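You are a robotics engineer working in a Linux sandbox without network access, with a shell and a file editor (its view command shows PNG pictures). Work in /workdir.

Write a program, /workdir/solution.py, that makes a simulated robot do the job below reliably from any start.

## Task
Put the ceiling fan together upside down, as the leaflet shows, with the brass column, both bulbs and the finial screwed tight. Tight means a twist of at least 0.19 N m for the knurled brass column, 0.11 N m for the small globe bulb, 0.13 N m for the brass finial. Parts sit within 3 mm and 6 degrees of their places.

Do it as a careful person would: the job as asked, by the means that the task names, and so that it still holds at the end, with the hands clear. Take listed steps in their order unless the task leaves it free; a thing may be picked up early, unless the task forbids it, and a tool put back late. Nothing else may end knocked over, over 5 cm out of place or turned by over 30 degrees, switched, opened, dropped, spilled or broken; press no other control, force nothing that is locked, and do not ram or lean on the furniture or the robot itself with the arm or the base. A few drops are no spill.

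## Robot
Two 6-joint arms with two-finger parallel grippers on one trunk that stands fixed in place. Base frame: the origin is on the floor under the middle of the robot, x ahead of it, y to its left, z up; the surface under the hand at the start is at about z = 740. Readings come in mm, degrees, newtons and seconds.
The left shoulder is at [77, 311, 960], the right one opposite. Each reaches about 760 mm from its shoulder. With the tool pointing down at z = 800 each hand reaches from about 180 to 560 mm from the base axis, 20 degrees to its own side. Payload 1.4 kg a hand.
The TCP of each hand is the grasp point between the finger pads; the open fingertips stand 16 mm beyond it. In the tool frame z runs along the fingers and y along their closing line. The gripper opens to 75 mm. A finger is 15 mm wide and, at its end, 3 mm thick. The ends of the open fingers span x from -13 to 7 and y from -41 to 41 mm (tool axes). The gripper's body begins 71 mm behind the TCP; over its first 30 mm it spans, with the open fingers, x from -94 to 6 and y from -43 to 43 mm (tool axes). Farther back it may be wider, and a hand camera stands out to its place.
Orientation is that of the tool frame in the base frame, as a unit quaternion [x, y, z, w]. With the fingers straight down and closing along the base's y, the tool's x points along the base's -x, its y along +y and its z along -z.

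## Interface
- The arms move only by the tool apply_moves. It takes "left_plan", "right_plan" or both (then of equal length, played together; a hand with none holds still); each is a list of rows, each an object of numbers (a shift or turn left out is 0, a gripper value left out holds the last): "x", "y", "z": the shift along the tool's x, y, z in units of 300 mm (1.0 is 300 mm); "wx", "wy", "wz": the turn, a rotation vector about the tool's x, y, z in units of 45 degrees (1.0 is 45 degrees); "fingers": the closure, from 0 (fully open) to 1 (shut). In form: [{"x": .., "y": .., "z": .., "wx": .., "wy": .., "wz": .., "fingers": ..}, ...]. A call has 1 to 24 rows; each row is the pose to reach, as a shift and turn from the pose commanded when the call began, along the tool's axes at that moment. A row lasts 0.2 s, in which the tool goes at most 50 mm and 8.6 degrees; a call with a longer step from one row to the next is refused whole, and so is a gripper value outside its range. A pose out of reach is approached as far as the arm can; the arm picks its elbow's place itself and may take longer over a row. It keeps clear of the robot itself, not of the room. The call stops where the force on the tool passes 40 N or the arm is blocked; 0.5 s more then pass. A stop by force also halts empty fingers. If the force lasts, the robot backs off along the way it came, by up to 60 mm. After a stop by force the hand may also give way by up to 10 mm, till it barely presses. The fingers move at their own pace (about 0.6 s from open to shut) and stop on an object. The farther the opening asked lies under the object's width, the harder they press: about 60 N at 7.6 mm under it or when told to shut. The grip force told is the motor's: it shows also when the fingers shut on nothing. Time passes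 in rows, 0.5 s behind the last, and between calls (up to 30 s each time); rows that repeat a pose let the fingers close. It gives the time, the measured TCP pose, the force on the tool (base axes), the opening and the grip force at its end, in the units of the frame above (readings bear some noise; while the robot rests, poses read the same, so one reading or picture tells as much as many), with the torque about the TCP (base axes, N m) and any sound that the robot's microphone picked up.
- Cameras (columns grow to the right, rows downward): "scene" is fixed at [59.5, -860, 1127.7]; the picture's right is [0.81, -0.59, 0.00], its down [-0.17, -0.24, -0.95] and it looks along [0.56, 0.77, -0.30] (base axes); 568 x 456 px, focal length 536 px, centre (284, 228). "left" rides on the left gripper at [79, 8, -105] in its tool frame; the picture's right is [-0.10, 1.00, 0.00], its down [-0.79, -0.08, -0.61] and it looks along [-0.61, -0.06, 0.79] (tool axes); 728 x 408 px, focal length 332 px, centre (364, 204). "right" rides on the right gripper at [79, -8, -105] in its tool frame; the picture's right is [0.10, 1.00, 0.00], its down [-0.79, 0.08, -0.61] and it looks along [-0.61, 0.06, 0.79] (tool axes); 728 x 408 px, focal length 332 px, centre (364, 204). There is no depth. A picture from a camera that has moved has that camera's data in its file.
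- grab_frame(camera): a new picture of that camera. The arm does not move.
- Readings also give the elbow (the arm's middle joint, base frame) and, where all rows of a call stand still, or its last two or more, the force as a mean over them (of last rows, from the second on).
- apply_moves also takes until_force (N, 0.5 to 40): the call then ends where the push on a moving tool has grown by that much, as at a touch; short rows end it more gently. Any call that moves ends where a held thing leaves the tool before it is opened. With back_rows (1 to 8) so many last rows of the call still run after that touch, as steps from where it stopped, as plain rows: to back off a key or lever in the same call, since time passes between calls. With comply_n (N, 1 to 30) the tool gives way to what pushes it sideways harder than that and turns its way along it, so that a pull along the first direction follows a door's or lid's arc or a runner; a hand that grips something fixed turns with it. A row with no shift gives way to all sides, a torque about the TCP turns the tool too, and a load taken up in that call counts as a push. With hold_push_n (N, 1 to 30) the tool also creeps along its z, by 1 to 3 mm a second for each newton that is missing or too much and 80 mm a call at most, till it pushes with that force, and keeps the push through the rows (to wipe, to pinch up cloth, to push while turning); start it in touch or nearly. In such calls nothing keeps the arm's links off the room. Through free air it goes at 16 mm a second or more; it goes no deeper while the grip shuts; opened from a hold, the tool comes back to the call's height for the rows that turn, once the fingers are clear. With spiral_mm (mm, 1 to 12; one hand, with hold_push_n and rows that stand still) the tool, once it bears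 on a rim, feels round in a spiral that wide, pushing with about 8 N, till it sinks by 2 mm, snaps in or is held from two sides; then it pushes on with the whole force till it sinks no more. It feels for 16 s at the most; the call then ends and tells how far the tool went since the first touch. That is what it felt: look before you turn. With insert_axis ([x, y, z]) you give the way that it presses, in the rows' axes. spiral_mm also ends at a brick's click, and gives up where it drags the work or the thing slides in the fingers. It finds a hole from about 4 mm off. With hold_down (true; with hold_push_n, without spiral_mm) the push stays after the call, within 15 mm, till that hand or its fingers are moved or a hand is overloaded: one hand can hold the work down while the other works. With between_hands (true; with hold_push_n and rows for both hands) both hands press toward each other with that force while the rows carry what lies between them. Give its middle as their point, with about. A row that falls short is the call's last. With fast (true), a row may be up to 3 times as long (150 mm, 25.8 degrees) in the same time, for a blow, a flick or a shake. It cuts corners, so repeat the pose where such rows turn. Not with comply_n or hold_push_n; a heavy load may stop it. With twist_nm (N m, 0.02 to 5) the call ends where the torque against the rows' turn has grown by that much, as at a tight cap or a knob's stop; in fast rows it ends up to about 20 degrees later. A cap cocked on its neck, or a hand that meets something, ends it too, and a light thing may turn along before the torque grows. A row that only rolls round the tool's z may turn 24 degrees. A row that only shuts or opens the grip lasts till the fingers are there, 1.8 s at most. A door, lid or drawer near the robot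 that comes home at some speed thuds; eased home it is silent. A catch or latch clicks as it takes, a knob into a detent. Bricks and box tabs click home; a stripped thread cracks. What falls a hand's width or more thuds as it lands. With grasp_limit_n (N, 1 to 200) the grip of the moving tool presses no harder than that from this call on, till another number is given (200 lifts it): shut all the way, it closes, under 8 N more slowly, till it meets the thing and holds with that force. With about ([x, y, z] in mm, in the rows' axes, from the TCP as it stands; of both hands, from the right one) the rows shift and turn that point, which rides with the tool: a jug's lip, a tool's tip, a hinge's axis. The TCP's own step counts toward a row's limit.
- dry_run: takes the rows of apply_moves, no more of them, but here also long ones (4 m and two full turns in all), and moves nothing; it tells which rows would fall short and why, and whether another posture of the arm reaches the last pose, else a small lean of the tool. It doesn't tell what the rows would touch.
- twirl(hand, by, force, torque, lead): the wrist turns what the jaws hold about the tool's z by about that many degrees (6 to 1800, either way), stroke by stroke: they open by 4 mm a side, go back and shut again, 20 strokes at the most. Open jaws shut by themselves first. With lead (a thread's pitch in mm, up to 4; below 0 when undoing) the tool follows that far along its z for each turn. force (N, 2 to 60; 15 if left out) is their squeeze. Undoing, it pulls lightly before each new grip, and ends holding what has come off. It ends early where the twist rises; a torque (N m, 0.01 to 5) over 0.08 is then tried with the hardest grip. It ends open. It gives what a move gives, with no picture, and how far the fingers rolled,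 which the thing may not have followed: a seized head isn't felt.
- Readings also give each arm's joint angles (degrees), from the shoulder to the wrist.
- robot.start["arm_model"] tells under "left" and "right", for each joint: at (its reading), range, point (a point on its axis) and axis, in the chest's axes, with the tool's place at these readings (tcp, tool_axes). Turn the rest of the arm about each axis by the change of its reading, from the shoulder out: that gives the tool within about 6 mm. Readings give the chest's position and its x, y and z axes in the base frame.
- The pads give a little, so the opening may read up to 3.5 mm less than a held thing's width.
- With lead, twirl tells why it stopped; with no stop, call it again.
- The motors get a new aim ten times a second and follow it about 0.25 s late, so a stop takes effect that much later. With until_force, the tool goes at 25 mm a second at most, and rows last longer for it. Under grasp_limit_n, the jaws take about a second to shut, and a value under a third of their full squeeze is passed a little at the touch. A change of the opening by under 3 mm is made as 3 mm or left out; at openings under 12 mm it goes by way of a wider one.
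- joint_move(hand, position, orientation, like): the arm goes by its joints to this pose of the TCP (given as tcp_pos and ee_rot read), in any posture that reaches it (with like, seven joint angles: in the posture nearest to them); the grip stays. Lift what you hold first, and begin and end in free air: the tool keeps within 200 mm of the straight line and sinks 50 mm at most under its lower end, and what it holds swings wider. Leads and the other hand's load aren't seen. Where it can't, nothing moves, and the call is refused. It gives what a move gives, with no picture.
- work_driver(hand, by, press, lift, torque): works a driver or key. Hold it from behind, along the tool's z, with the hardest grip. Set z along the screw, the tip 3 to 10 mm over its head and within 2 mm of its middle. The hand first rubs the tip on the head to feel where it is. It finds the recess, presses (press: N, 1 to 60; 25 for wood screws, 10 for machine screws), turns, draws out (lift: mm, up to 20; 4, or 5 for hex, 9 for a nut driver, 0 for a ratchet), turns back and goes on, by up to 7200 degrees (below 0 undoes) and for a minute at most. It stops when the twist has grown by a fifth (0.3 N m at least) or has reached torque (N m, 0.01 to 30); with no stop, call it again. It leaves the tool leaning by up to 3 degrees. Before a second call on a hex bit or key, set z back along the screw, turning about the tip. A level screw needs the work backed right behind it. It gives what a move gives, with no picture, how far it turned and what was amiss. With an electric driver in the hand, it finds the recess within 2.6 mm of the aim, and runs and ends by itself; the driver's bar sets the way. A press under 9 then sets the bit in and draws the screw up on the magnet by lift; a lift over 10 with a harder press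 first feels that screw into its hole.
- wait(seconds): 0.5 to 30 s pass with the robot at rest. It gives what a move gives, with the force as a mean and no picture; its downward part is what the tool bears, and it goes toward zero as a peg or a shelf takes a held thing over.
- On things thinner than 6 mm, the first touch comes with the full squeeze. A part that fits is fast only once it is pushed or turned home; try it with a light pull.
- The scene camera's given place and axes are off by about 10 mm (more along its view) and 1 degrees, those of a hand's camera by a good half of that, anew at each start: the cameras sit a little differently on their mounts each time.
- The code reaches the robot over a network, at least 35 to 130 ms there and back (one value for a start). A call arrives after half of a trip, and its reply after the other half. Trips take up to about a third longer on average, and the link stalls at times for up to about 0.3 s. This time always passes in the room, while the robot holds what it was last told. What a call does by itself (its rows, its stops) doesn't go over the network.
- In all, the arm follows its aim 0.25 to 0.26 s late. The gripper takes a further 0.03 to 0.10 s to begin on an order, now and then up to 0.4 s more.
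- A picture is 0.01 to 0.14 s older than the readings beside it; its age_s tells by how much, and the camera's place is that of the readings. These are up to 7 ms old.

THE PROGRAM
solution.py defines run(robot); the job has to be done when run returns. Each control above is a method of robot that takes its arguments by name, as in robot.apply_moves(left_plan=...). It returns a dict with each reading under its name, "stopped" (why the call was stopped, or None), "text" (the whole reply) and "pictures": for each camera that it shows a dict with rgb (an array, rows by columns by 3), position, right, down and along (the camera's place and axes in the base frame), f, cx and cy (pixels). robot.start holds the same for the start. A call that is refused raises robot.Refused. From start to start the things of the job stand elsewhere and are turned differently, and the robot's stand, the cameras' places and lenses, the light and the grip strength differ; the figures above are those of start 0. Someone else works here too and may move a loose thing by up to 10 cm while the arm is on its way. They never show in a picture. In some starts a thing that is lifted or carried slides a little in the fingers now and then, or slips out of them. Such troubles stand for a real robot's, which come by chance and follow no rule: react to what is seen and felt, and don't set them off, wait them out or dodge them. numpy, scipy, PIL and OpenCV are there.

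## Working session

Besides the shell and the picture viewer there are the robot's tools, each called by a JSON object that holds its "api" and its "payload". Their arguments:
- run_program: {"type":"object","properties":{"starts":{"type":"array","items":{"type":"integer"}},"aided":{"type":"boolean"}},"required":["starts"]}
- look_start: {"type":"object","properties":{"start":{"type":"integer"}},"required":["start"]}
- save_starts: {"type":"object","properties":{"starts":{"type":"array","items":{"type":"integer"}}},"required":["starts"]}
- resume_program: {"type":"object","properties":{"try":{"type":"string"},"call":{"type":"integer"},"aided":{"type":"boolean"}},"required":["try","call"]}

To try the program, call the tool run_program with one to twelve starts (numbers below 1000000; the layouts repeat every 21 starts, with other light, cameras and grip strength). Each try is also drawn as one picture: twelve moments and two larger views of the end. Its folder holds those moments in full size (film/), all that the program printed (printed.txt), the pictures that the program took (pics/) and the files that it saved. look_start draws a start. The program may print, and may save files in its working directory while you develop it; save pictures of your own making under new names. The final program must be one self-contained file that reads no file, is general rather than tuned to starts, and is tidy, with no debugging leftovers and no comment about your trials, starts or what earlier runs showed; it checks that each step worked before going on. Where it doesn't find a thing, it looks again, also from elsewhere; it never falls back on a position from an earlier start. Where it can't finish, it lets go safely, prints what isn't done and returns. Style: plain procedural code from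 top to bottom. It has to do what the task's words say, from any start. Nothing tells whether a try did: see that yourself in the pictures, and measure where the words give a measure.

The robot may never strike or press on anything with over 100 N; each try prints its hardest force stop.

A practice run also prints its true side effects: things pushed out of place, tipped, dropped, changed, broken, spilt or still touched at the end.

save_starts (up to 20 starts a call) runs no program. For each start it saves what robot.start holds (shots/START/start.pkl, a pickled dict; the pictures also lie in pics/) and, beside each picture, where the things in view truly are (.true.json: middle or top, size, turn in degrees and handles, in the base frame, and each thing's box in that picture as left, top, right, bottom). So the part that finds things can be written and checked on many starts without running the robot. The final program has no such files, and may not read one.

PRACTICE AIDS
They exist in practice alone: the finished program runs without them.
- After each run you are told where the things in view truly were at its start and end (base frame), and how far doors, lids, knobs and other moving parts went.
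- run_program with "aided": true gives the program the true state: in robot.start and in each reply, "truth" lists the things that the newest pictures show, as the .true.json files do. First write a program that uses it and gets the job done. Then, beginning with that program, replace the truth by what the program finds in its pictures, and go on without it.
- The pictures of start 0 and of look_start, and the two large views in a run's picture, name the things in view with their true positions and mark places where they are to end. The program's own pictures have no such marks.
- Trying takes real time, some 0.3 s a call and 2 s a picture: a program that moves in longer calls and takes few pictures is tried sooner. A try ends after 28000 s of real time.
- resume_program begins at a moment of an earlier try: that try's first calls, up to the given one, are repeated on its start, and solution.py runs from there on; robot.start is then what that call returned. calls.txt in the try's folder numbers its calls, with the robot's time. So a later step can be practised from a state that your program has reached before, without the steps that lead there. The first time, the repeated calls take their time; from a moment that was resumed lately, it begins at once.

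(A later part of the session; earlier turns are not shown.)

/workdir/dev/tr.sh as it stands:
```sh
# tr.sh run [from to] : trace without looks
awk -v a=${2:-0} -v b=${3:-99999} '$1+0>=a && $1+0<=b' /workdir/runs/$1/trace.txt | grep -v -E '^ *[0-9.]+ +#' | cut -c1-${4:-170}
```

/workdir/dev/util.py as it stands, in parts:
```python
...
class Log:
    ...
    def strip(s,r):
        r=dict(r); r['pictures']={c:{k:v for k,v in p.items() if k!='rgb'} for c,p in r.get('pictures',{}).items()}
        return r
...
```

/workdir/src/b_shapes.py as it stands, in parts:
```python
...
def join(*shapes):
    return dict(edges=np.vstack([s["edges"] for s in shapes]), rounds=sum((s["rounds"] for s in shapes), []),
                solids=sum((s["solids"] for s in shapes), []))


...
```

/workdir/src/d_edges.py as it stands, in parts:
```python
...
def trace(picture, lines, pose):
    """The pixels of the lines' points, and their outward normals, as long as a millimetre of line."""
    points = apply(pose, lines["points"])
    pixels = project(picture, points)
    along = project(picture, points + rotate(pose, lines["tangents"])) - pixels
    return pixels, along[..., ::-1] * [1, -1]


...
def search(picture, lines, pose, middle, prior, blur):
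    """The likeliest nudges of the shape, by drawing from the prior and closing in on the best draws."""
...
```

```bash
cd /workdir && cat src/z_run.py src/k_look.py
```

```text
# ---------------------------------------------------------------- the job
# Far sockets are out of reach, so the motor is turned between the paddles. For each paddle in turn:
# how far the motor has been turned by then, and the bearing of its socket.

PADDLE_TURNS = {"paddle 2": (0, -84), "paddle 1": (90, -84), "paddle 3": (78, 84), "paddle 4": (114, -150)}
LAST_TURN = 139     # brings both lamps within good reach


def clear_hands():
    """Lays down what the hands hold, and takes them out of the way."""
    for hand in HANDS:
        for name in riders(hand):
            if not grips(hand, name):
                forget(name)
                continue
            rise(hand, Z, 20)
            pose = best_move(name, [hand], inv(job.frames[name][1])[None], [np.ones(1)])[3]
            lay_down(hand, name, job.taken_from if pose is None else pose)
        if job.reply[hand + "_grasp_force"] > 2:
            set_fingers(hand, min(opening_of(hand) + 12, 75))
        if clearance(hand, job.angles[hand], scene_of()) < 12:
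            leave(hand)
    for hand in HANDS:
        park(hand)
        scan(hand)


def persist(step, *arguments):
    """Tries a step again and again, clearing the hands in between, till the same thing has gone wrong too often."""
    troubles = []
    while True:
        try:
            if troubles:
                clear_hands()
            return step(*arguments)
        except Failed as trouble:
            troubles.append(str(trouble))
            if troubles.count(str(trouble)) > 4 or len(troubles) > 14:
                raise


def make_ready(name):
    """Moves a part that is in the fan's way, or that could not be taken once the paddles are on."""
    for _ in range(3):
        find(name)
        level(name)
        in_way = gap_of(name, pose_of_frame(name), swept_by_fan(), 10) < 6
        if not in_way and later_comfort(name, pose_of_frame(name)) >= 0.12:
            return
        hand, grasp, pose = plan_move(name)
        if hand is None or not in_way and later_comfort(name, pose) < 0.12:
            return
        take(hand, name, grasp)
        lay_down(hand, name, pose)


def tidy():
    for name in ORDER[4:]:
        persist(make_ready, name)


def choose_seat(name):
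    own, bearing = SEATS[kind_of(name)], heading(pose_of_frame("motor")[:3, 0])
    pose = shift(own.height * Z)
    if name == "pan":
        pose = pose @ spin(Z, -90 * round(bearing / 90))
    if kind_of(name) == "bulb":
        side = np.sign(pose_of_frame("pan")[1, 1]) * (1 if name == "bulb 1" else -1)
        pose = pose @ shift(side * LAMP_AT * Y)
    job.seats[name] = (own.carrier, pose)


def is_seated(name):
    """Whether a part is down in its seat, or on its thread."""
    return (name in job.frames and job.frames[name][0] == job.seats[name][0]
            and (kind_of(name) in THREADS or offset(name)[2] < 2.3))


def put_in(name):
    """Takes a part, if need be by way of a handier spot, and seats it in the fan."""
    score, hand, grasp = best_fitting_grasp(name)
    if score < 0.02:
        move_aside(name)
        score, hand, grasp = best_fitting_grasp(name)
    if hand is None:
        raise Failed("no hand can bring the %s to its seat" % name)
    take(hand, name, grasp)
    score, pose = best_seat_pose(hand, name, inv(job.frames[name][1]))
    if not score:
        raise Failed("the %s sits badly in the hand" % name)
    carry(hand, name, shift(SEATS[kind_of(name)].above * Z) @ pose)
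    watch(other_hand(hand), name, pose)
    check_hold(hand, name, other_hand(hand))
    enter(hand, name, pose)
    if kind_of(name) not in THREADS:
        lower(hand, name)
    let_go(hand, name)
    if not is_seated(name):
        raise Failed("the %s sits too high" % name)


def fit_paddle(name, nominal):
    find(name)
    if not is_seated(name):
        shove(best_stand(name, nominal))
        put_in(name)


def fit_paddles():
    choose_site()
    bearing = heading(pose_of_frame("motor")[:3, 0])
    first = bearing + wrap(PADDLE_TURNS["paddle 2"][1] - 45 - bearing, 90)
    for name, (turned, bearing) in PADDLE_TURNS.items():
        socket = 45 + 90 * round((bearing - first - turned - 45) / 90)
        job.seats[name] = ("motor", spin(Z, socket) @ shift(SOCKET_AT, 0, SEATS["paddle"].height))
        tidy()
        persist(fit_paddle, name, job.site @ spin(Z, first + turned))
        job.done.append(name)
    tidy()
    persist(shove, job.site @ spin(Z, first + LAST_TURN))


def fit_part(name):
    find(name)
    if not is_seated(name):
        put_in(name)
    if kind_of(name) in THREADS:
        screw_tight(name)


def sort_bulbs():
    """Makes the bulb that lies farther to the left the first, which goes into the left lamp."""
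    if pose_of_frame("bulb 1")[1, 3] < pose_of_frame("bulb 2")[1, 3]:
        for table in (job.frames, job.slots):
            table["bulb 1"], table["bulb 2"] = table["bulb 2"], table["bulb 1"]


def begin(robot):
    job.robot, job.done, job.shunned, job.seats, job.last_seen, job.aims = robot, [], [], {}, {}, {}
    job.more_lead = {hand: np.zeros((2, 6)) for hand in HANDS}
    begin_tracking(robot.start)
    for hand in HANDS:
        aim_at_rest(hand)


def run(robot):
    begin(robot)
    try:
        persist(survey)
        for name in NAMES:
            persist(find, name)
        sort_bulbs()
        fit_paddles()
        for name in ORDER[4:]:
            choose_seat(name)
            persist(fit_part, name)
            job.done.append(name)
    except Failed as trouble:
        print("Stopped, as %s. Not done: %s." % (trouble, ", ".join(name for name in ORDER if name not in job.done)))
    try:
        persist(clear_hands)
    except Failed as trouble:
        print("The hands are not clear, as %s." % trouble)


# ---------------------------------------------------------------- looking

def look(hand, *names):
    """Learns from a new picture where the fan and these parts are. Returns the fit of the last one."""
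    picture = picture_from(hand)
    return [sight(picture, hand, name) for name in ["motor", "board", *job.done, *names]][-1]


def is_loose(name):
    return name in job.frames and job.frames[name][0] == "board"


def forget(name):
    job.last_seen[name] = apply(pose_of_frame(name), middle_of(name))
    del job.frames[name]


def scan(hand, sought=None):
    """Looks in a new picture for every part, and anew for those that have left their places and for the sought one."""
    picture = picture_from(hand)
    for name in ["motor", "board", *NAMES[1:]]:
        if name not in job.frames:
            hunt(picture, hand, name)
        elif name == sought and is_loose(name):
            seek(picture, hand, name)
        elif name == "board" or job.frames[name][0] not in HANDS:
            seen = sight(picture, hand, name)
            if is_loose(name) and seen.share < 0.25 and seen.amount > plain_amount(name):
                seek(picture, hand, name)


def seek(picture, camera, name):
    """Finds a loose part again, whether or not it has been moved. One that is gone is forgotten."""
    pose = job.frames[name][1]
    if name == "motor":
        kept = job.cov.copy()
        loosen(name, [45, 45, 0, 0, 0, 10])
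        if sight(picture, camera, name, 0.5).share < 0.5:
            job.cov = kept
        return
    places = [("board", pose, resting_place(name, pose)[2])]
    seen = try_places(picture, camera, name, places)
    if seen.share < 0.65:
        places += [resting_place(name, other) for other in likely_poses(picture, camera, name)
                   if length(apply(other, middle_of(name)) - apply(pose, middle_of(name))) < 140]
        seen = try_places(picture, camera, name, places, favour=0.1)
    if sight(picture, camera, name, 0.35).share < 0.35 and seen.amount > plain_amount(name):
        job.frames[name] = ("board", pose)
        forget(name)


def park(hand):
    """Takes an arm up beside the body, from where its camera overlooks its side of the board."""
    travel(hand, angles_for(hand, tool_pose(np.array([300, 350, 1020]) * mirror(hand), 0, 10)))


def survey():
    """Looks the board over with both hands."""
    for hand in HANDS:
        for point, yaw, pitch in [((340, 130, 1020), -20, 5), ((500, 230, 1020), -10, 25), ((470, 400, 1000), 10, 20)]:
            travel(hand, angles_for(hand, tool_pose(point * mirror(hand), yaw * mirror(hand)[1], pitch)))
            scan(hand)
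        park(hand)
        scan(hand)


def find(name):
    """Looks closely at one patch of the table after another till a part is found."""
    spots = apply(pose_of_frame("board"), grid(190, 540, 95)) + 12 * Z
    while name not in job.frames and len(spots):
        spot = spots[length(spots - job.last_seen.get(name, SITE)).argmin()]
        spots = spots[length(spots - spot) > 100]
        hand = HANDS[int(spot[1] < 0)]
        park(other_hand(hand))
        angles = viewpoint(hand, spot + grid(40, 40, 40), lambda eyes: unit(eyes - spot)[:, 2] - length(eyes - spot) / 500,
                           scene_of(arm=other_hand(hand)), distances=(250, 320, 400), pitches=(0, 15, 35, 50, 65))
        if angles is not None:
            travel(hand, angles)
            scan(hand)
    if name not in job.frames:
        raise Failed("the %s is nowhere to be seen" % name)


def grips(hand, name):
    return -5 < job.reply[hand + "_opening"] - GRIPS[kind_of(name)].width < 3.5


def sight_held(picture, camera, name):
    """Learns how a held part sits in the fingers, where it may have slid."""
    hand, hold = job.frames[name]
    loosen(name, [0.3, 0.05, 0.3, 0.1, 0.4, 0.1])
    kept, seen = job.cov.copy(), fit(picture, camera, name)
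    lower_down = shift(-3 * tool_of(hand)[2, :3] * [1, 0, 1]) @ hold
    slid = try_places(picture, camera, name, [(hand, lower_down, [7, 0.7, 7, 2, 7, 2])])
    if slid.share < max(0.4, seen.share + (0.18 if camera == hand else 0.05)) or slid.amount < 0.7 * seen.amount:
        job.frames[name], job.cov = (hand, hold), kept
    return sight(picture, camera, name)


def check_hold(hand, name, camera=None):
    """Makes sure that the hand still holds the part, and looks at the part and the fan."""
    if not grips(hand, name):
        raise Failed("the %s has left the hand" % name)
    camera = camera or hand
    picture = picture_from(camera)
    for part in ["motor", "board", *job.done]:
        sight(picture, camera, part)
    sight_held(picture, camera, name)


def watch(hand, name, pose):
    """Takes a hand to where its camera sees the other one seat a part at this pose, from the side."""
    holder, own = other_hand(hand), SEATS[kind_of(name)]
    mouth = apply(pose, own.tip) + own.entry * Z
    across = unit(pose_of_frame(holder + " camera")[:3, 3] - mouth)
    ways = true_links(holder, posture_for(holder, name, seating_stages(name, pose)[:-1]))
    swept = [(shape, links[link] @ at) for links in ways for shape, link, at in bodies_of(holder)]

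    def score(eyes):
        rays = unit(eyes - mouth)
        return -length(eyes - mouth) / 300 - np.abs(rays @ across) - np.abs(rays[:, 2] - 0.25)

    angles = viewpoint(hand, mouth + np.vstack([grid(8, 8, 16), 8 * Z, 16 * Z]), score, scene_of(arm=holder),
                       distances=(190, 215, 250, 320, 400), pitches=(20, 35, 50, 65, 80, 95), swept=swept)
    if angles is not None:
        travel(hand, angles)
```

```bash
cd /workdir
cat dev/hooks.py; grep -n -E "CHECKPOINT" runs/017_start71/trace.txt; bash dev/tr.sh 017_start71 560 740 200 | head -150
```

```text
"""Development hooks: logging of looks and moves. exec'd into the program's globals."""
import copy,traceback
DEV=SimpleNamespace(f=None,n=0,open=None,seen=[],depth=0,truth=[],t0=time.time())
def flush_look():
    if DEV.open:
        cam,before,meta=DEV.open;DEV.open=None
        say('#%d'%DEV.n,cam[0].upper(),'; '.join(s for _,s in DEV.seen))
        after=dict(frames=dict(job.frames),errors=dict(job.errors))
        with open('looks.pkl','ab') as f: pickle.dump((DEV.n,cam,[n for n,_ in DEV.seen],before,after,meta,DEV.truth),f)
def say(*a):
    flush_look()
    if DEV.f is None: DEV.f=open('trace.txt','w')
    print('%6.1f'%job.reply['t']+' '*DEV.depth,*a,file=DEV.f,flush=True)
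def state(h):
    r=job.reply;return 'F%s M%s o%.1f g%.0f'%(fmt(r.get(h+'_mean force',r[h+'_contact_force'])),fmt(r[h+'_torque'],2),r[h+'_opening'],r[h+'_grasp_force'])
def fmt(v,d=1): return '['+' '.join('%g'%(round(float(x),d)+0.0) for x in np.ravel(v))+']'
def snapshot(): return {k:copy.deepcopy(v) for k,v in vars(job).items() if k not in('robot','reply')}|{'reply':{k:v for k,v in job.reply.items() if k not in('pictures','truth')}}
_sight=sight
def sight(picture,camera,name,*a,**k):
    before=pose_of_frame(name);eye=pose_of_frame(camera+' camera');out=_sight(picture,camera,name,*a,**k)
    m=middle_of(name);d=apply(inv(pose_of_frame(camera+' camera'))@pose_of_frame(name),m)-apply(inv(eye)@before,m)
    if out.amount>8: DEV.seen.append((name,'%s %d/%.2f%s'%(name.replace('paddle ','P').replace('bulb ','B'),out.amount,out.share,fmt(d) if length(d)>.75 else '')))
    return out
def picture_from(hand):
    flush_look();r=job.robot.grab_frame(camera=hand);p=r['pictures'][hand];DEV.n+=1;DEV.seen=[];DEV.truth=r.get('truth',[])
    os.makedirs('j',exist_ok=True);cv2.imwrite('j/%d.jpg'%DEV.n,p['rgb'][...,::-1],[cv2.IMWRITE_JPEG_QUALITY,96,cv2.IMWRITE_JPEG_SAMPLING_FACTOR,cv2.IMWRITE_JPEG_SAMPLING_FACTOR_444])
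    before=snapshot();before['cov']=before['cov'].astype(np.float32);DEV.open=(hand,before,{k:p[k] for k in('f','cx','cy')})
    return prepare(p)
def true_of(*kinds): return ' '.join('%s%s y%g t%g'%(KIND[t['name']],fmt(t['centre']),t['yaw'],t['tilt']) for t in DEV.truth if KIND.get(t['name']) in kinds)
_take_readings=take_readings
class TimeUp(Exception): pass
DEV.budget=1e9
def take_readings(reply):
    if time.time()-DEV.t0>DEV.budget: raise TimeUp()
    flush_look();_take_readings(reply)
    for line in reply['text'].split('\n'):
        if re.search('sound|heard|microphone|click|crack|thud',line): say('SOUND',line)
    if reply.get('stopped'): say('STOPPED',reply['stopped'])
import re
def brief(a):
    if isinstance(a,np.ndarray): return fmt(six_of(a),0) if a.shape==(4,4) else fmt(a,1) if a.size<7 else '..'
    return '%.3g'%a if isinstance(a,float) else getattr(a,'__name__',str(a))
def traced(fname,enter=True,after=None):
    f=globals()[fname]
    def g(*a,**k):
        label=fname+' '+' '.join(brief(x) for x in a)
        if enter: say('>',label)
        DEV.depth+=enter
        try: r=f(*a,**k)
        except Failed as e:
            if not hasattr(e,'said'): say('FAILED in',fname,':',e);e.said=True
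            raise
        finally: DEV.depth-=enter
        if after: say('=',fname,after(r,*a))
        return r
    g.__name__=fname;globals()[fname]=g
def at_seat(r,h,n,*a): return fmt(offset(n))+' '+state(h) if n in job.frames else ''
def held(h): return riders(h)[0] if riders(h) else None
for _n in ('put_in','screw_tight','clear_hands','shove','take','lay_down','enter','survey'): traced(_n)
for _n in ('line_up','sink','rub','lower'): traced(_n,False,at_seat)
traced('swing',False,lambda r,h,n,ang,*a:'%g yaw %.1f '%(ang,heading(tool_of(h)[:3,1])-90)+at_seat(r,h,n))
traced('let_go',False,lambda r,h,n,*a:at_seat(r,h,n)+' '+true_of('motor',kind_of(n)))
traced('look_twice',False,at_seat)
traced('settle',False,lambda r,h,g,*a:fmt(job.angles[h]-g,2)+(fmt(offset(held(h))) if held(h) in job.seats else ''))
traced('close_on',False,lambda r,h,n,*a:state(h)+' '+fmt(six_of(r))+' '+true_of(kind_of(n),'motor'))
traced('forget',False,lambda r,n:n)
traced('best_fitting_grasp',False,lambda r,n:'%.2f %s %s'%(r[0],r[1],brief(pose_of_frame(n)@r[2]) if r[1] else ''))
traced('plan_move',False,lambda r,n:'%s %s -> %s'%(n,r[0],brief(r[2]) if r[0] else ''))
traced('best_seat_pose',False,None)
traced('best_turning_grasp',False,lambda r,n:'%s back %.0f pitch %.0f %s'%(r[0],turn_of(r[2]@inv(r[1]))[2],angle_between(r[1][:3,2],-Z),fmt(joint_angles(r[0],pose_of_frame(n)@r[1]),0)))
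traced('roll',False,lambda r,h,n,*a:at_seat(r,h,n))
traced('bites',False,lambda r,h,n:str(r)+' '+at_seat(r,h,n))
traced('make_sure',False,lambda r,h,n:fmt(offset(n))+' '+true_of(kind_of(n)))
traced('twist_of',False,lambda r,h,a:'%.3f yaw %.1f '%(r,heading(tool_of(h)[:3,1])-90)+state(h))
traced('tighten',False,lambda r,h,n,w,b:'%.3f of %.2f'%(r,w))
traced('miss_of_motor',False,lambda r,g:fmt(r[0])+' %.1f '%r[1]+true_of('motor'))
def checkpoint(label):
    with open('state_%s.pkl'%label.replace(' ',''),'wb') as f: pickle.dump((job.robot.n,snapshot()),f)
    say('CHECKPOINT',label,'call',job.robot.n,'cpu %.0f real %.0f'%(time.process_time(),time.time()-DEV.t0))
def resume(robot,run,label):
    n,s=pickle.load(open('/workdir/runs/%s/state_%s.pkl'%(run,label),'rb'))
    for k,v in s.items(): setattr(job,k,v)
    job.robot=Log(robot);job.robot.n=n
_persist=persist
def persist(step,*a):
    if step.__name__ in('fit_part','shove','fit_paddle'): checkpoint(step.__name__[:3]+'_'+(a[0] if isinstance(a[0],str) else str(len(job.done))))
    return _persist(step,*a)
_run=run
def run(robot,body=None):
    try: (body or _run)(Log(robot))
    except TimeUp: say('TIME UP')
    except Exception as e: say('CRASH',traceback.format_exc());print('CRASH',repr(e))
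    say('END',job.done,'cpu %.0f real %.0f'%(time.process_time(),time.time()-DEV.t0))
10:  32.8 CHECKPOINT fit_cover call 18 cpu 11 real 117
46:  83.6 CHECKPOINT fit_pan call 54 cpu 17 real 416
84: 142.3 CHECKPOINT fit_column call 92 cpu 22 real 691
172: 367.3 CHECKPOINT fit_shade call 196 cpu 35 real 2473
206: 413.4 CHECKPOINT fit_washer call 229 cpu 40 real 2674
242: 463.9 CHECKPOINT fit_finial call 264 cpu 46 real 2864
 560.7   = look_twice [0.3 -1.1 6 -1.1 -0.6 0] F[0.1 0.3 0.1] M[0.02 0.03 0] o22.4 g36
 560.7   = bites True [0.3 -1.1 6 -1.1 -0.6 0] F[0.1 0.3 0.1] M[0.02 0.03 0] o22.4 g36
 565.5  = make_sure [0.1 -0.4 5.7 -1.1 -0.4 0] finial[519 -14 1020] y132 t0
 565.5  = let_go [0.1 -0.4 5.7 -1.1 -0.4 0] F[0.9 -0.2 -0.1] M[0.01 -0.01 0.04] o35.6 g0 motor[519 -14 835] y-88 t0 finial[519 -14 1020] y132 t0
 565.5 > screw_tight finial
 565.5  = best_turning_grasp right back 0 pitch 68 [34 12 107 -6 6 1]
 592.6  = roll [0.1 0 5.6 -0.4 -0.5 0] F[0.8 0.8 -0.5] M[0 -0.01 0.03] o27.7 g0
 592.6  = make_sure [0.1 0 4.4 -0.3 -0.5 0] finial[519 -14 1019] y101 t0
 605.8  = roll [0.1 0 4.4 -0.3 -0.5 0] F[-0.7 -0.3 -0.2] M[0.03 -0.04 0.09] o27.7 g0
 605.8  = make_sure [0.1 0 3.4 -0.3 -0.5 0] finial[519 -14 1018] y85 t0
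 618.9  = roll [0.1 0 3.4 -0.3 -0.5 0] F[0 -0.2 -0.9] M[0.02 -0.02 0.02] o27.7 g0
 618.9  = make_sure [0.1 0 2.3 -0.3 -0.6 0] finial[519 -14 1017] y58 t0
 631.9  = roll [0.1 0 2.3 -0.3 -0.6 0] F[1 -0.1 -0.2] M[0.05 0 0] o27.7 g0
 631.9  = make_sure [0.1 0 1.1 -0.2 -0.6 0] finial[519 -14 1016] y35 t0
 645.0  = roll [0.1 0 1.1 -0.2 -0.6 0] F[0.7 0.3 0.2] M[-0.04 -0.04 0.04] o27.7 g0
 645.0  = make_sure [0.1 0 0.4 -0.2 -0.6 0] finial[519 -14 1015] y29 t0
 658.2  = roll [0.1 0 0.4 -0.2 -0.6 0] F[-0.2 0.5 -1.3] M[0.05 -0.01 0.02] o27.7 g0
 658.2  = make_sure [0.1 0 -0.2 -0.2 -0.6 0] finial[519 -14 1014] y166 t0
 661.2  = close_on F[0.2 0.7 -0.5] M[0.09 -0.05 -0.02] o22.4 g52 [10.1 0 11.1 84.8 -85.1 -57.8] motor[519 -14 835] y-88 t0 finial[519 -14 1014] y166 t0
 663.0  = twist_of 0.098 yaw 21.2 F[-0.2 0.3 -0.1] M[0.2 -0.06 0.1] o22.4 g53
 664.6  = twist_of 0.088 yaw 17.0 F[0.7 0.6 0.4] M[0.11 -0.07 0.09] o22.4 g54
 666.3  = twist_of 0.130 yaw 12.1 F[0.1 0.1 -0.1] M[0.07 -0.08 0.13] o22.4 g52
 667.9  = twist_of 0.181 yaw 8.4 F[-0.5 -1.8 -0.2] M[0.09 -0.1 0.17] o22.4 g53
 669.5  = twist_of 0.117 yaw 7.0 F[-0.9 0.3 0.3] M[0.06 -0.14 0.12] o22.4 g53
 670.8  = tighten 0.117 of 0.25
 674.6  = make_sure [0.1 0 0 -0.2 -0.6 0] finial[519 -14 1014] y145 t0
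 677.6  = close_on F[0.2 0.6 0.3] M[0.09 0.12 -0.03] o23.1 g53 [7.8 0 12.7 85.1 -85.4 -57.2] motor[519 -14 835] y-88 t0 finial[519 -14 1014] y145 t0
 679.3  = twist_of 0.139 yaw 25.5 F[0.4 -0.9 -0.5] M[0.14 -0.04 0.13] o23.1 g53
 680.9  = twist_of 0.151 yaw 21.8 F[0.4 0 0] M[0.12 -0.01 0.15] o23.1 g53
 682.5  = twist_of 0.153 yaw 18.8 F[0.3 -0.3 -0.6] M[0.01 -0.03 0.15] o23.1 g53
 684.1  = twist_of 0.202 yaw 16.0 F[-0.4 -0.3 -0.1] M[0.1 -0.03 0.2] o23.1 g53
 685.8  = twist_of 0.255 yaw 13.0 F[0.5 -1.6 -0.3] M[0.11 0.01 0.24] o23.1 g53
 686.9  = twist_of 0.158 yaw 13.0 F[0.4 -0.1 -0.1] M[0.13 0.03 0.16] o23.1 g53
 688.5  = twist_of 0.281 yaw 10.1 F[-0.8 -1.4 0] M[0.11 -0.07 0.27] o23.1 g53
 689.6  = twist_of 0.159 yaw 10.0 F[0 -0.6 0.1] M[0.08 -0.01 0.15] o23.1 g53
 691.3  = twist_of 0.133 yaw 6.8 F[-1.2 0.6 1] M[-0.03 -0.09 0.14] o23.1 g53
 692.3  = tighten 0.133 of 0.25
 696.1  = make_sure [0.1 0 0 -0.1 -0.6 0] finial[519 -14 1014] y128 t0
 699.1  = close_on F[0.1 0.2 -0.2] M[0.07 -0.03 -0.04] o22.8 g53 [7 0 12.9 85 -85.7 -57.1] motor[519 -14 835] y-89 t0 finial[519 -14 1014] y128 t0
 700.7  = twist_of 0.014 yaw 25.5 F[-0.5 0.5 0.1] M[0.02 -0.13 0.02] o22.8 g53
 702.4  = twist_of 0.136 yaw 22.4 F[0.7 -0.4 0.2] M[-0.01 -0.05 0.13] o22.4 g53
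 704.0  = twist_of 0.169 yaw 18.6 F[0 0.1 -0.5] M[0.08 -0.07 0.17] o22.4 g53
 705.9  = twist_of 0.197 yaw 15.9 F[0.3 -0.6 1] M[-0.05 -0.13 0.19] o22.4 g53
 707.5  = twist_of 0.151 yaw 12.6 F[-0.4 -0.2 -0.9] M[0.07 -0.08 0.15] o22.4 g53
 709.3  = twist_of 0.163 yaw 9.7 F[0.3 -0.3 -0.8] M[0.08 -0.1 0.16] o22.4 g53
 711.0  = twist_of 0.188 yaw 7.2 F[0.1 0.2 0.3] M[0.05 -0.01 0.19] o22.4 g53
 712.0  = tighten 0.188 of 0.25
 715.8  = make_sure [0.1 0 0.1 -0.1 -0.5 0] finial[519 -14 1014] y113 t0
 718.8  = close_on F[0.5 0.6 0.3] M[-0.07 -0.06 0.02] o22.8 g52 [9.1 0 13.3 85 -85.4 -57.4] motor[519 -14 835] y-89 t0 finial[519 -14 1014] y113 t0
 720.4  = twist_of 0.287 yaw 26.8 F[0 -2 0.8] M[0.13 -0.02 0.27] o22.8 g53
 721.6  = twist_of 0.217 yaw 26.7 F[0.5 -0.7 -0.1] M[0.1 -0.01 0.21] o22.8 g53
 722.6  = tighten 0.252 of 0.23
 724.4  = make_sure [0 0 0.1 0 -0.5 0] finial[519 -14 1014] y113 t0
 727.2  = make_sure [0 0 0.1 0 -0.5 0] finial[519 -14 1014] y113 t0
 727.2 > clear_hands 
 732.2 END ['cover', 'pan', 'column', 'shade', 'washer', 'finial'] cpu 64 real 4723
```

```bash
cd /workdir && cat > dev/tw.py <<'E'
import sys,re
run=sys.argv[1];names=sys.argv[2].split(',') if len(sys.argv)>2 else None
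cur=None;line=''
for l in open('/workdir/runs/%s/trace.txt'%run):
    m=re.match(r'\s*([\d.]+)\s+> screw_tight (.*)',l)
    if m: cur=m.group(2).strip();show=not names or cur in names
    if m and show: print('--',run,cur,'t',m.group(1))
    if re.search(r'> (put_in|clear_hands)',l): cur=None
    if not cur or not show: continue
    if 'best_turning' in l: print('  ',l.split('=')[1].strip())
    elif '= roll ' in l: line='roll'
    elif 'close_on' in l and '=' in l:
        mm=re.search(r'o([\d.]+) g(\d+).*motor\[.*?\] y(-?\d+)',l);line='grip o%s g%s motor %s:'%mm.groups() if mm else 'grip?'
    elif 'twist_of' in l:
        mm=re.search(r'twist_of (\S+) yaw (\S+)',l);line+=' %.2f@%.0f'%(float(mm.group(1)),float(mm.group(2)))
    elif 'make_sure' in l:
        mm=re.search(r'make_sure \[(\S+) (\S+) (\S+)',l);tr=re.findall(r'\[\S+ \S+ (\d+)\] y(-?\d+)',l)
        print('   %s %s -> h%s true %s'%(l.split()[0],line,mm.group(3),' '.join('%s/%s'%t for t in tr)));line=''
    elif re.search('FAILED|SOUND|STOPPED',l): print(l.strip()[:150])
E
python dev/tw.py 017_start69 finial; python dev/tw.py 017_start75 finial;  python dev/tw.py 017_start83 finial
```

```text
-- 017_start69 finial t 564.2
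   best_turning_grasp right back 0 pitch 68 [33 14 103 -5 -3 -1]
   590.6 roll -> h4.1 true 1019/122
   603.6 roll -> h3.3 true 1018/168
   616.5 roll -> h2.2 true 1017/-170
   629.3 roll -> h1.5 true 1016/-115
   642.1 roll -> h0.3 true 1016/-76
   654.9 roll -> h-0.1 true 1015/-28
   667.5 grip o23.0 g58 motor -90: -0.00@28 0.03@20 0.02@14 -> h-0.1 true 1015/-51
   681.2 roll -> h-0.2 true 1014/147
   693.7 grip o22.6 g58 motor -90: 0.10@28 0.10@20 0.18@15 -> h-0.2 true 1014/125
696.5  FAILED in close_on : the fingers did not get the finial
-- 017_start69 finial t 706.3
   best_turning_grasp right back 0 pitch 68 [32 15 105 -7 -4 -1]
   730.2 roll -> h-0.4 true 1014/125
   742.8 grip o23.2 g58 motor -90: -0.02@28 0.10@21 0.15@15 -> h-0.3 true 1014/121
   757.2 grip o22.8 g58 motor -90: 0.16@30 0.17@23 0.15@16 0.13@14 -> h-0.3 true 1014/111
   774.3 grip o22.6 g58 motor -90: 0.25@29 0.25@26 0.32@22 0.30@18 0.18@15 0.19@15 -> h-0.3 true 1014/102
   789.6 grip o23.2 g58 motor -90: 0.03@31 0.17@27 0.23@22 0.29@18 0.23@15 -> h-0.3 true 1014/98
792.7  FAILED in close_on : the fingers did not get the finial
-- 017_start69 finial t 800.4
   best_turning_grasp right back 0 pitch 68 [32 15 105 -7 -4 -1]
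   824.8 roll -> h-0.3 true 1014/98
   837.4 grip o22.8 g58 motor -91: -0.03@28 0.11@21 0.18@15 -> h-0.3 true 1014/95
   852.9 grip o23.2 g58 motor -91: 0.06@32 0.06@25 0.15@21 0.19@16 0.25@15 -> h-0.3 true 1014/94
   872.9 grip o23.2 g58 motor -91: 0.13@34 0.14@30 0.00@27 0.05@24 0.08@22 0.12@19 0.21@16 0.23@15 -> h-0.3 true 1014/93
   893.2 grip o23.2 g58 motor -91: 0.10@34 0.10@31 0.10@28 0.06@25 0.09@22 0.08@18 0.03@15 0.11@15 -> h-0.3 true 1014/86
-- 017_start75 finial t 700.6
   best_turning_grasp left back -0 pitch 68 [-33 13 106 -6 4 0]
   726.9 roll -> h3.8 true 1019/146
   739.8 roll -> h2.8 true 1018/145
   752.7 roll -> h1.9 true 1017/165
   765.6 roll -> h0.9 true 1016/171
   778.7 roll -> h-0.2 true 1015/138
   791.6 grip o23.1 g60 motor -89: 0.00@-45 -0.00@-52 0.03@-58 -> h-0.2 true 1015/116
   805.5 roll -> h-0.4 true 1014/-146
   818.4 grip o22.8 g60 motor -89: 0.00@-44 0.08@-52 0.05@-58 -> h-0.5 true 1014/-166
   832.9 roll -> h-0.5 true 1014/-165
836.1  FAILED in close_on : the fingers did not get the finial
-- 017_start75 finial t 845.5
   best_turning_grasp left back -0 pitch 68 [-33 13 107 -8 3 0]
   871.9 roll -> h-1.1 true 1014/-165
   884.8 grip o22.8 g60 motor -89: 0.07@-43 0.16@-51 0.28@-57 -> h-1 true 1014/175
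   905.2 grip o23.1 g60 motor -89: 0.19@-38 0.09@-42 0.06@-44 0.06@-47 0.22@-50 0.26@-53 0.27@-56 0.23@-57 -> h-1 true 1014/171
   924.1 grip o23.1 g60 motor -89: 0.21@-38 0.18@-42 0.07@-46 0.12@-49 0.18@-52 0.23@-55 0.27@-57 -> h-1 true 1014/171
   944.6 grip o23.1 g60 motor -89: 0.23@-38 0.14@-41 0.10@-44 0.07@-47 0.10@-50 0.10@-53 0.31@-56 0.20@-57 -> h-0.9 true 1014/170
-- 017_start83 finial t 518.9
   best_turning_grasp left back 0 pitch 68 [-33 16 102 -6 4 1]
   547.8 roll -> h4.3 true 1019/151
   560.7 roll -> h3.2 true 1018/80
   573.6 roll -> h2 true 1017/21
   586.5 roll -> h0.8 true 1015/-45
   599.5 roll -> h-0.3 true 1014/-105
   613.7 grip o22.9 g59 motor -91: 0.03@-45 0.03@-51 0.11@-57 0.12@-59 -> h-0.3 true 1014/-127
   632.6 grip o22.9 g59 motor -91: 0.08@-40 0.08@-44 0.09@-48 0.15@-52 0.15@-55 0.15@-58 0.15@-58 -> h-0.3 true 1014/-148
   654.2 grip o22.9 g59 motor -91: 0.10@-40 0.09@-43 0.21@-46 0.17@-49 0.23@-52 0.27@-55 0.20@-55 0.22@-58 0.25@-58 -> h-0.3 true 1014/-162
   677.0 grip o22.9 g59 motor -91: 0.24@-39 0.15@-39 0.15@-42 0.15@-45 0.14@-48 0.10@-52 0.13@-54 0.17@-57 0.24@-58 0.18@-58 -> h-0.3 true 1014/-162
   685.4 grip o22.9 g59 motor -91: 0.24@-39 0.21@-39 -> h-0.3 true 1014/-162
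   688.2  -> h-0.3 true 1014/-162
```

```bash
cd /workdir && for s in 69 71 75 83 78 80 66 79 74 63; do python dev/tw.py 017_start$s column | grep -v " roll -> " ; python dev/tw.py 017_start$s column | grep -c " roll -> "; done
```

```text
-- 017_start69 column t 196.3
   best_turning_grasp right back -0 pitch 48 [33 27 87 19 0 0]
   366.0 grip o23.0 g58 motor -90: -0.01@26 0.15@19 0.23@14 0.32@13 0.22@13 -> h0.9 true 960/-100
   374.1 grip o23.0 g58 motor -90: 0.40@32 0.30@32 -> h1 true 960/-100
   376.8  -> h0.9 true 960/-100
11
-- 017_start71 column t 201.0
   best_turning_grasp right back -0 pitch 48 [32 24 91 17 -3 -2]
   364.4 grip o23.1 g53 motor -88: 0.10@28 0.19@22 0.25@19 0.30@16 0.33@15 0.34@15 -> h0.8 true 960/-100
   367.3  -> h0.8 true 960/-100
10
-- 017_start75 column t 193.3
   best_turning_grasp right back -0 pitch 48 [33 25 89 18 -1 -1]
   352.8 grip o23.1 g60 motor -89: 0.06@27 0.18@21 0.29@17 0.41@14 0.32@14 -> h0.8 true 960/-100
   355.5  -> h0.8 true 960/-100
10
-- 017_start83 column t 182.8
   best_turning_grasp right back -0 pitch 48 [32 26 88 18 -2 -1]
   348.0 grip o22.9 g59 motor -90: 0.09@27 0.20@20 0.24@17 0.29@14 0.35@13 0.31@13 -> h0.9 true 960/-103
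   350.7  -> h0.8 true 960/-103
10
-- 017_start78 column t 206.0
   best_turning_grasp right back -0 pitch 48 [33 26 88 18 0 0]
   368.1 grip o23.2 g53 motor -90: 0.06@27 0.23@20 0.34@17 0.21@16 0.34@14 0.31@14 -> h0.9 true 960/-101
   370.9  -> h0.8 true 960/-101
10
-- 017_start80 column t 202.9
   best_turning_grasp left back 0 pitch 48 [-33 30 83 19 -2 -2]
   369.3 grip o23.0 g51 motor -90: 0.12@-38 0.19@-43 0.29@-47 0.33@-49 0.28@-50 0.30@-52 -> h0.6 true 960/-123
   377.8 grip o23.0 g51 motor -90: 0.34@-32 0.31@-32 -> h0.6 true 960/-124
   380.6  -> h0.6 true 960/-124
10
-- 017_start66 column t 900.2
   best_turning_grasp right back 0 pitch 48 [36 22 94 17 4 4]
   1060.9 grip o23.0 g60 motor -172: 0.09@24 0.14@18 0.18@13 0.31@11 0.25@11 -> h1.1 true 960/-158
   1073.1 grip o23.0 g60 motor -172: 0.23@30 0.23@27 0.36@24 0.32@24 -> h1.1 true 960/-161
   1076.0  -> h1.1 true 960/-161
10
-- 017_start79 column t 807.8
   best_turning_grasp right back 0 pitch 48 [35 22 93 18 0 1]
   986.0 grip o22.9 g49 motor -84: 0.05@27 0.12@20 0.28@15 0.23@14 -> h0.9 true 960/-137
   1006.8 grip o22.9 g50 motor -84: 0.27@33 0.30@30 0.24@26 0.21@23 0.18@20 0.20@17 0.20@14 0.16@14 -> h0.9 true 960/-139
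   1026.1 grip o22.9 g49 motor -84: 0.23@32 0.29@28 0.27@24 0.26@22 0.19@18 0.22@15 0.23@13 -> h0.9 true 960/-140
   1048.1 grip o22.9 g50 motor -84: 0.24@33 0.26@29 0.32@26 0.28@26 0.29@23 0.19@20 0.13@17 0.24@14 0.21@13 -> h0.9 true 960/-141
11
-- 017_start74 column t 828.5
   best_turning_grasp right back 0 pitch 48 [37 20 97 16 3 3]
   991.0 grip o23.0 g60 motor 10: 0.09@26 0.17@19 0.28@15 0.28@12 0.33@12 0.26@12 -> h0.9 true 960/-149
   1002.6 grip o23.0 g60 motor 10: 0.33@32 0.25@32 0.40@28 0.33@28 -> h0.9 true 960/-152
   1005.5  -> h0.9 true 960/-152
10
-- 017_start63 column t 1292.4
   best_turning_grasp right back 0 pitch 48 [36 22 93 18 3 3]
1
```

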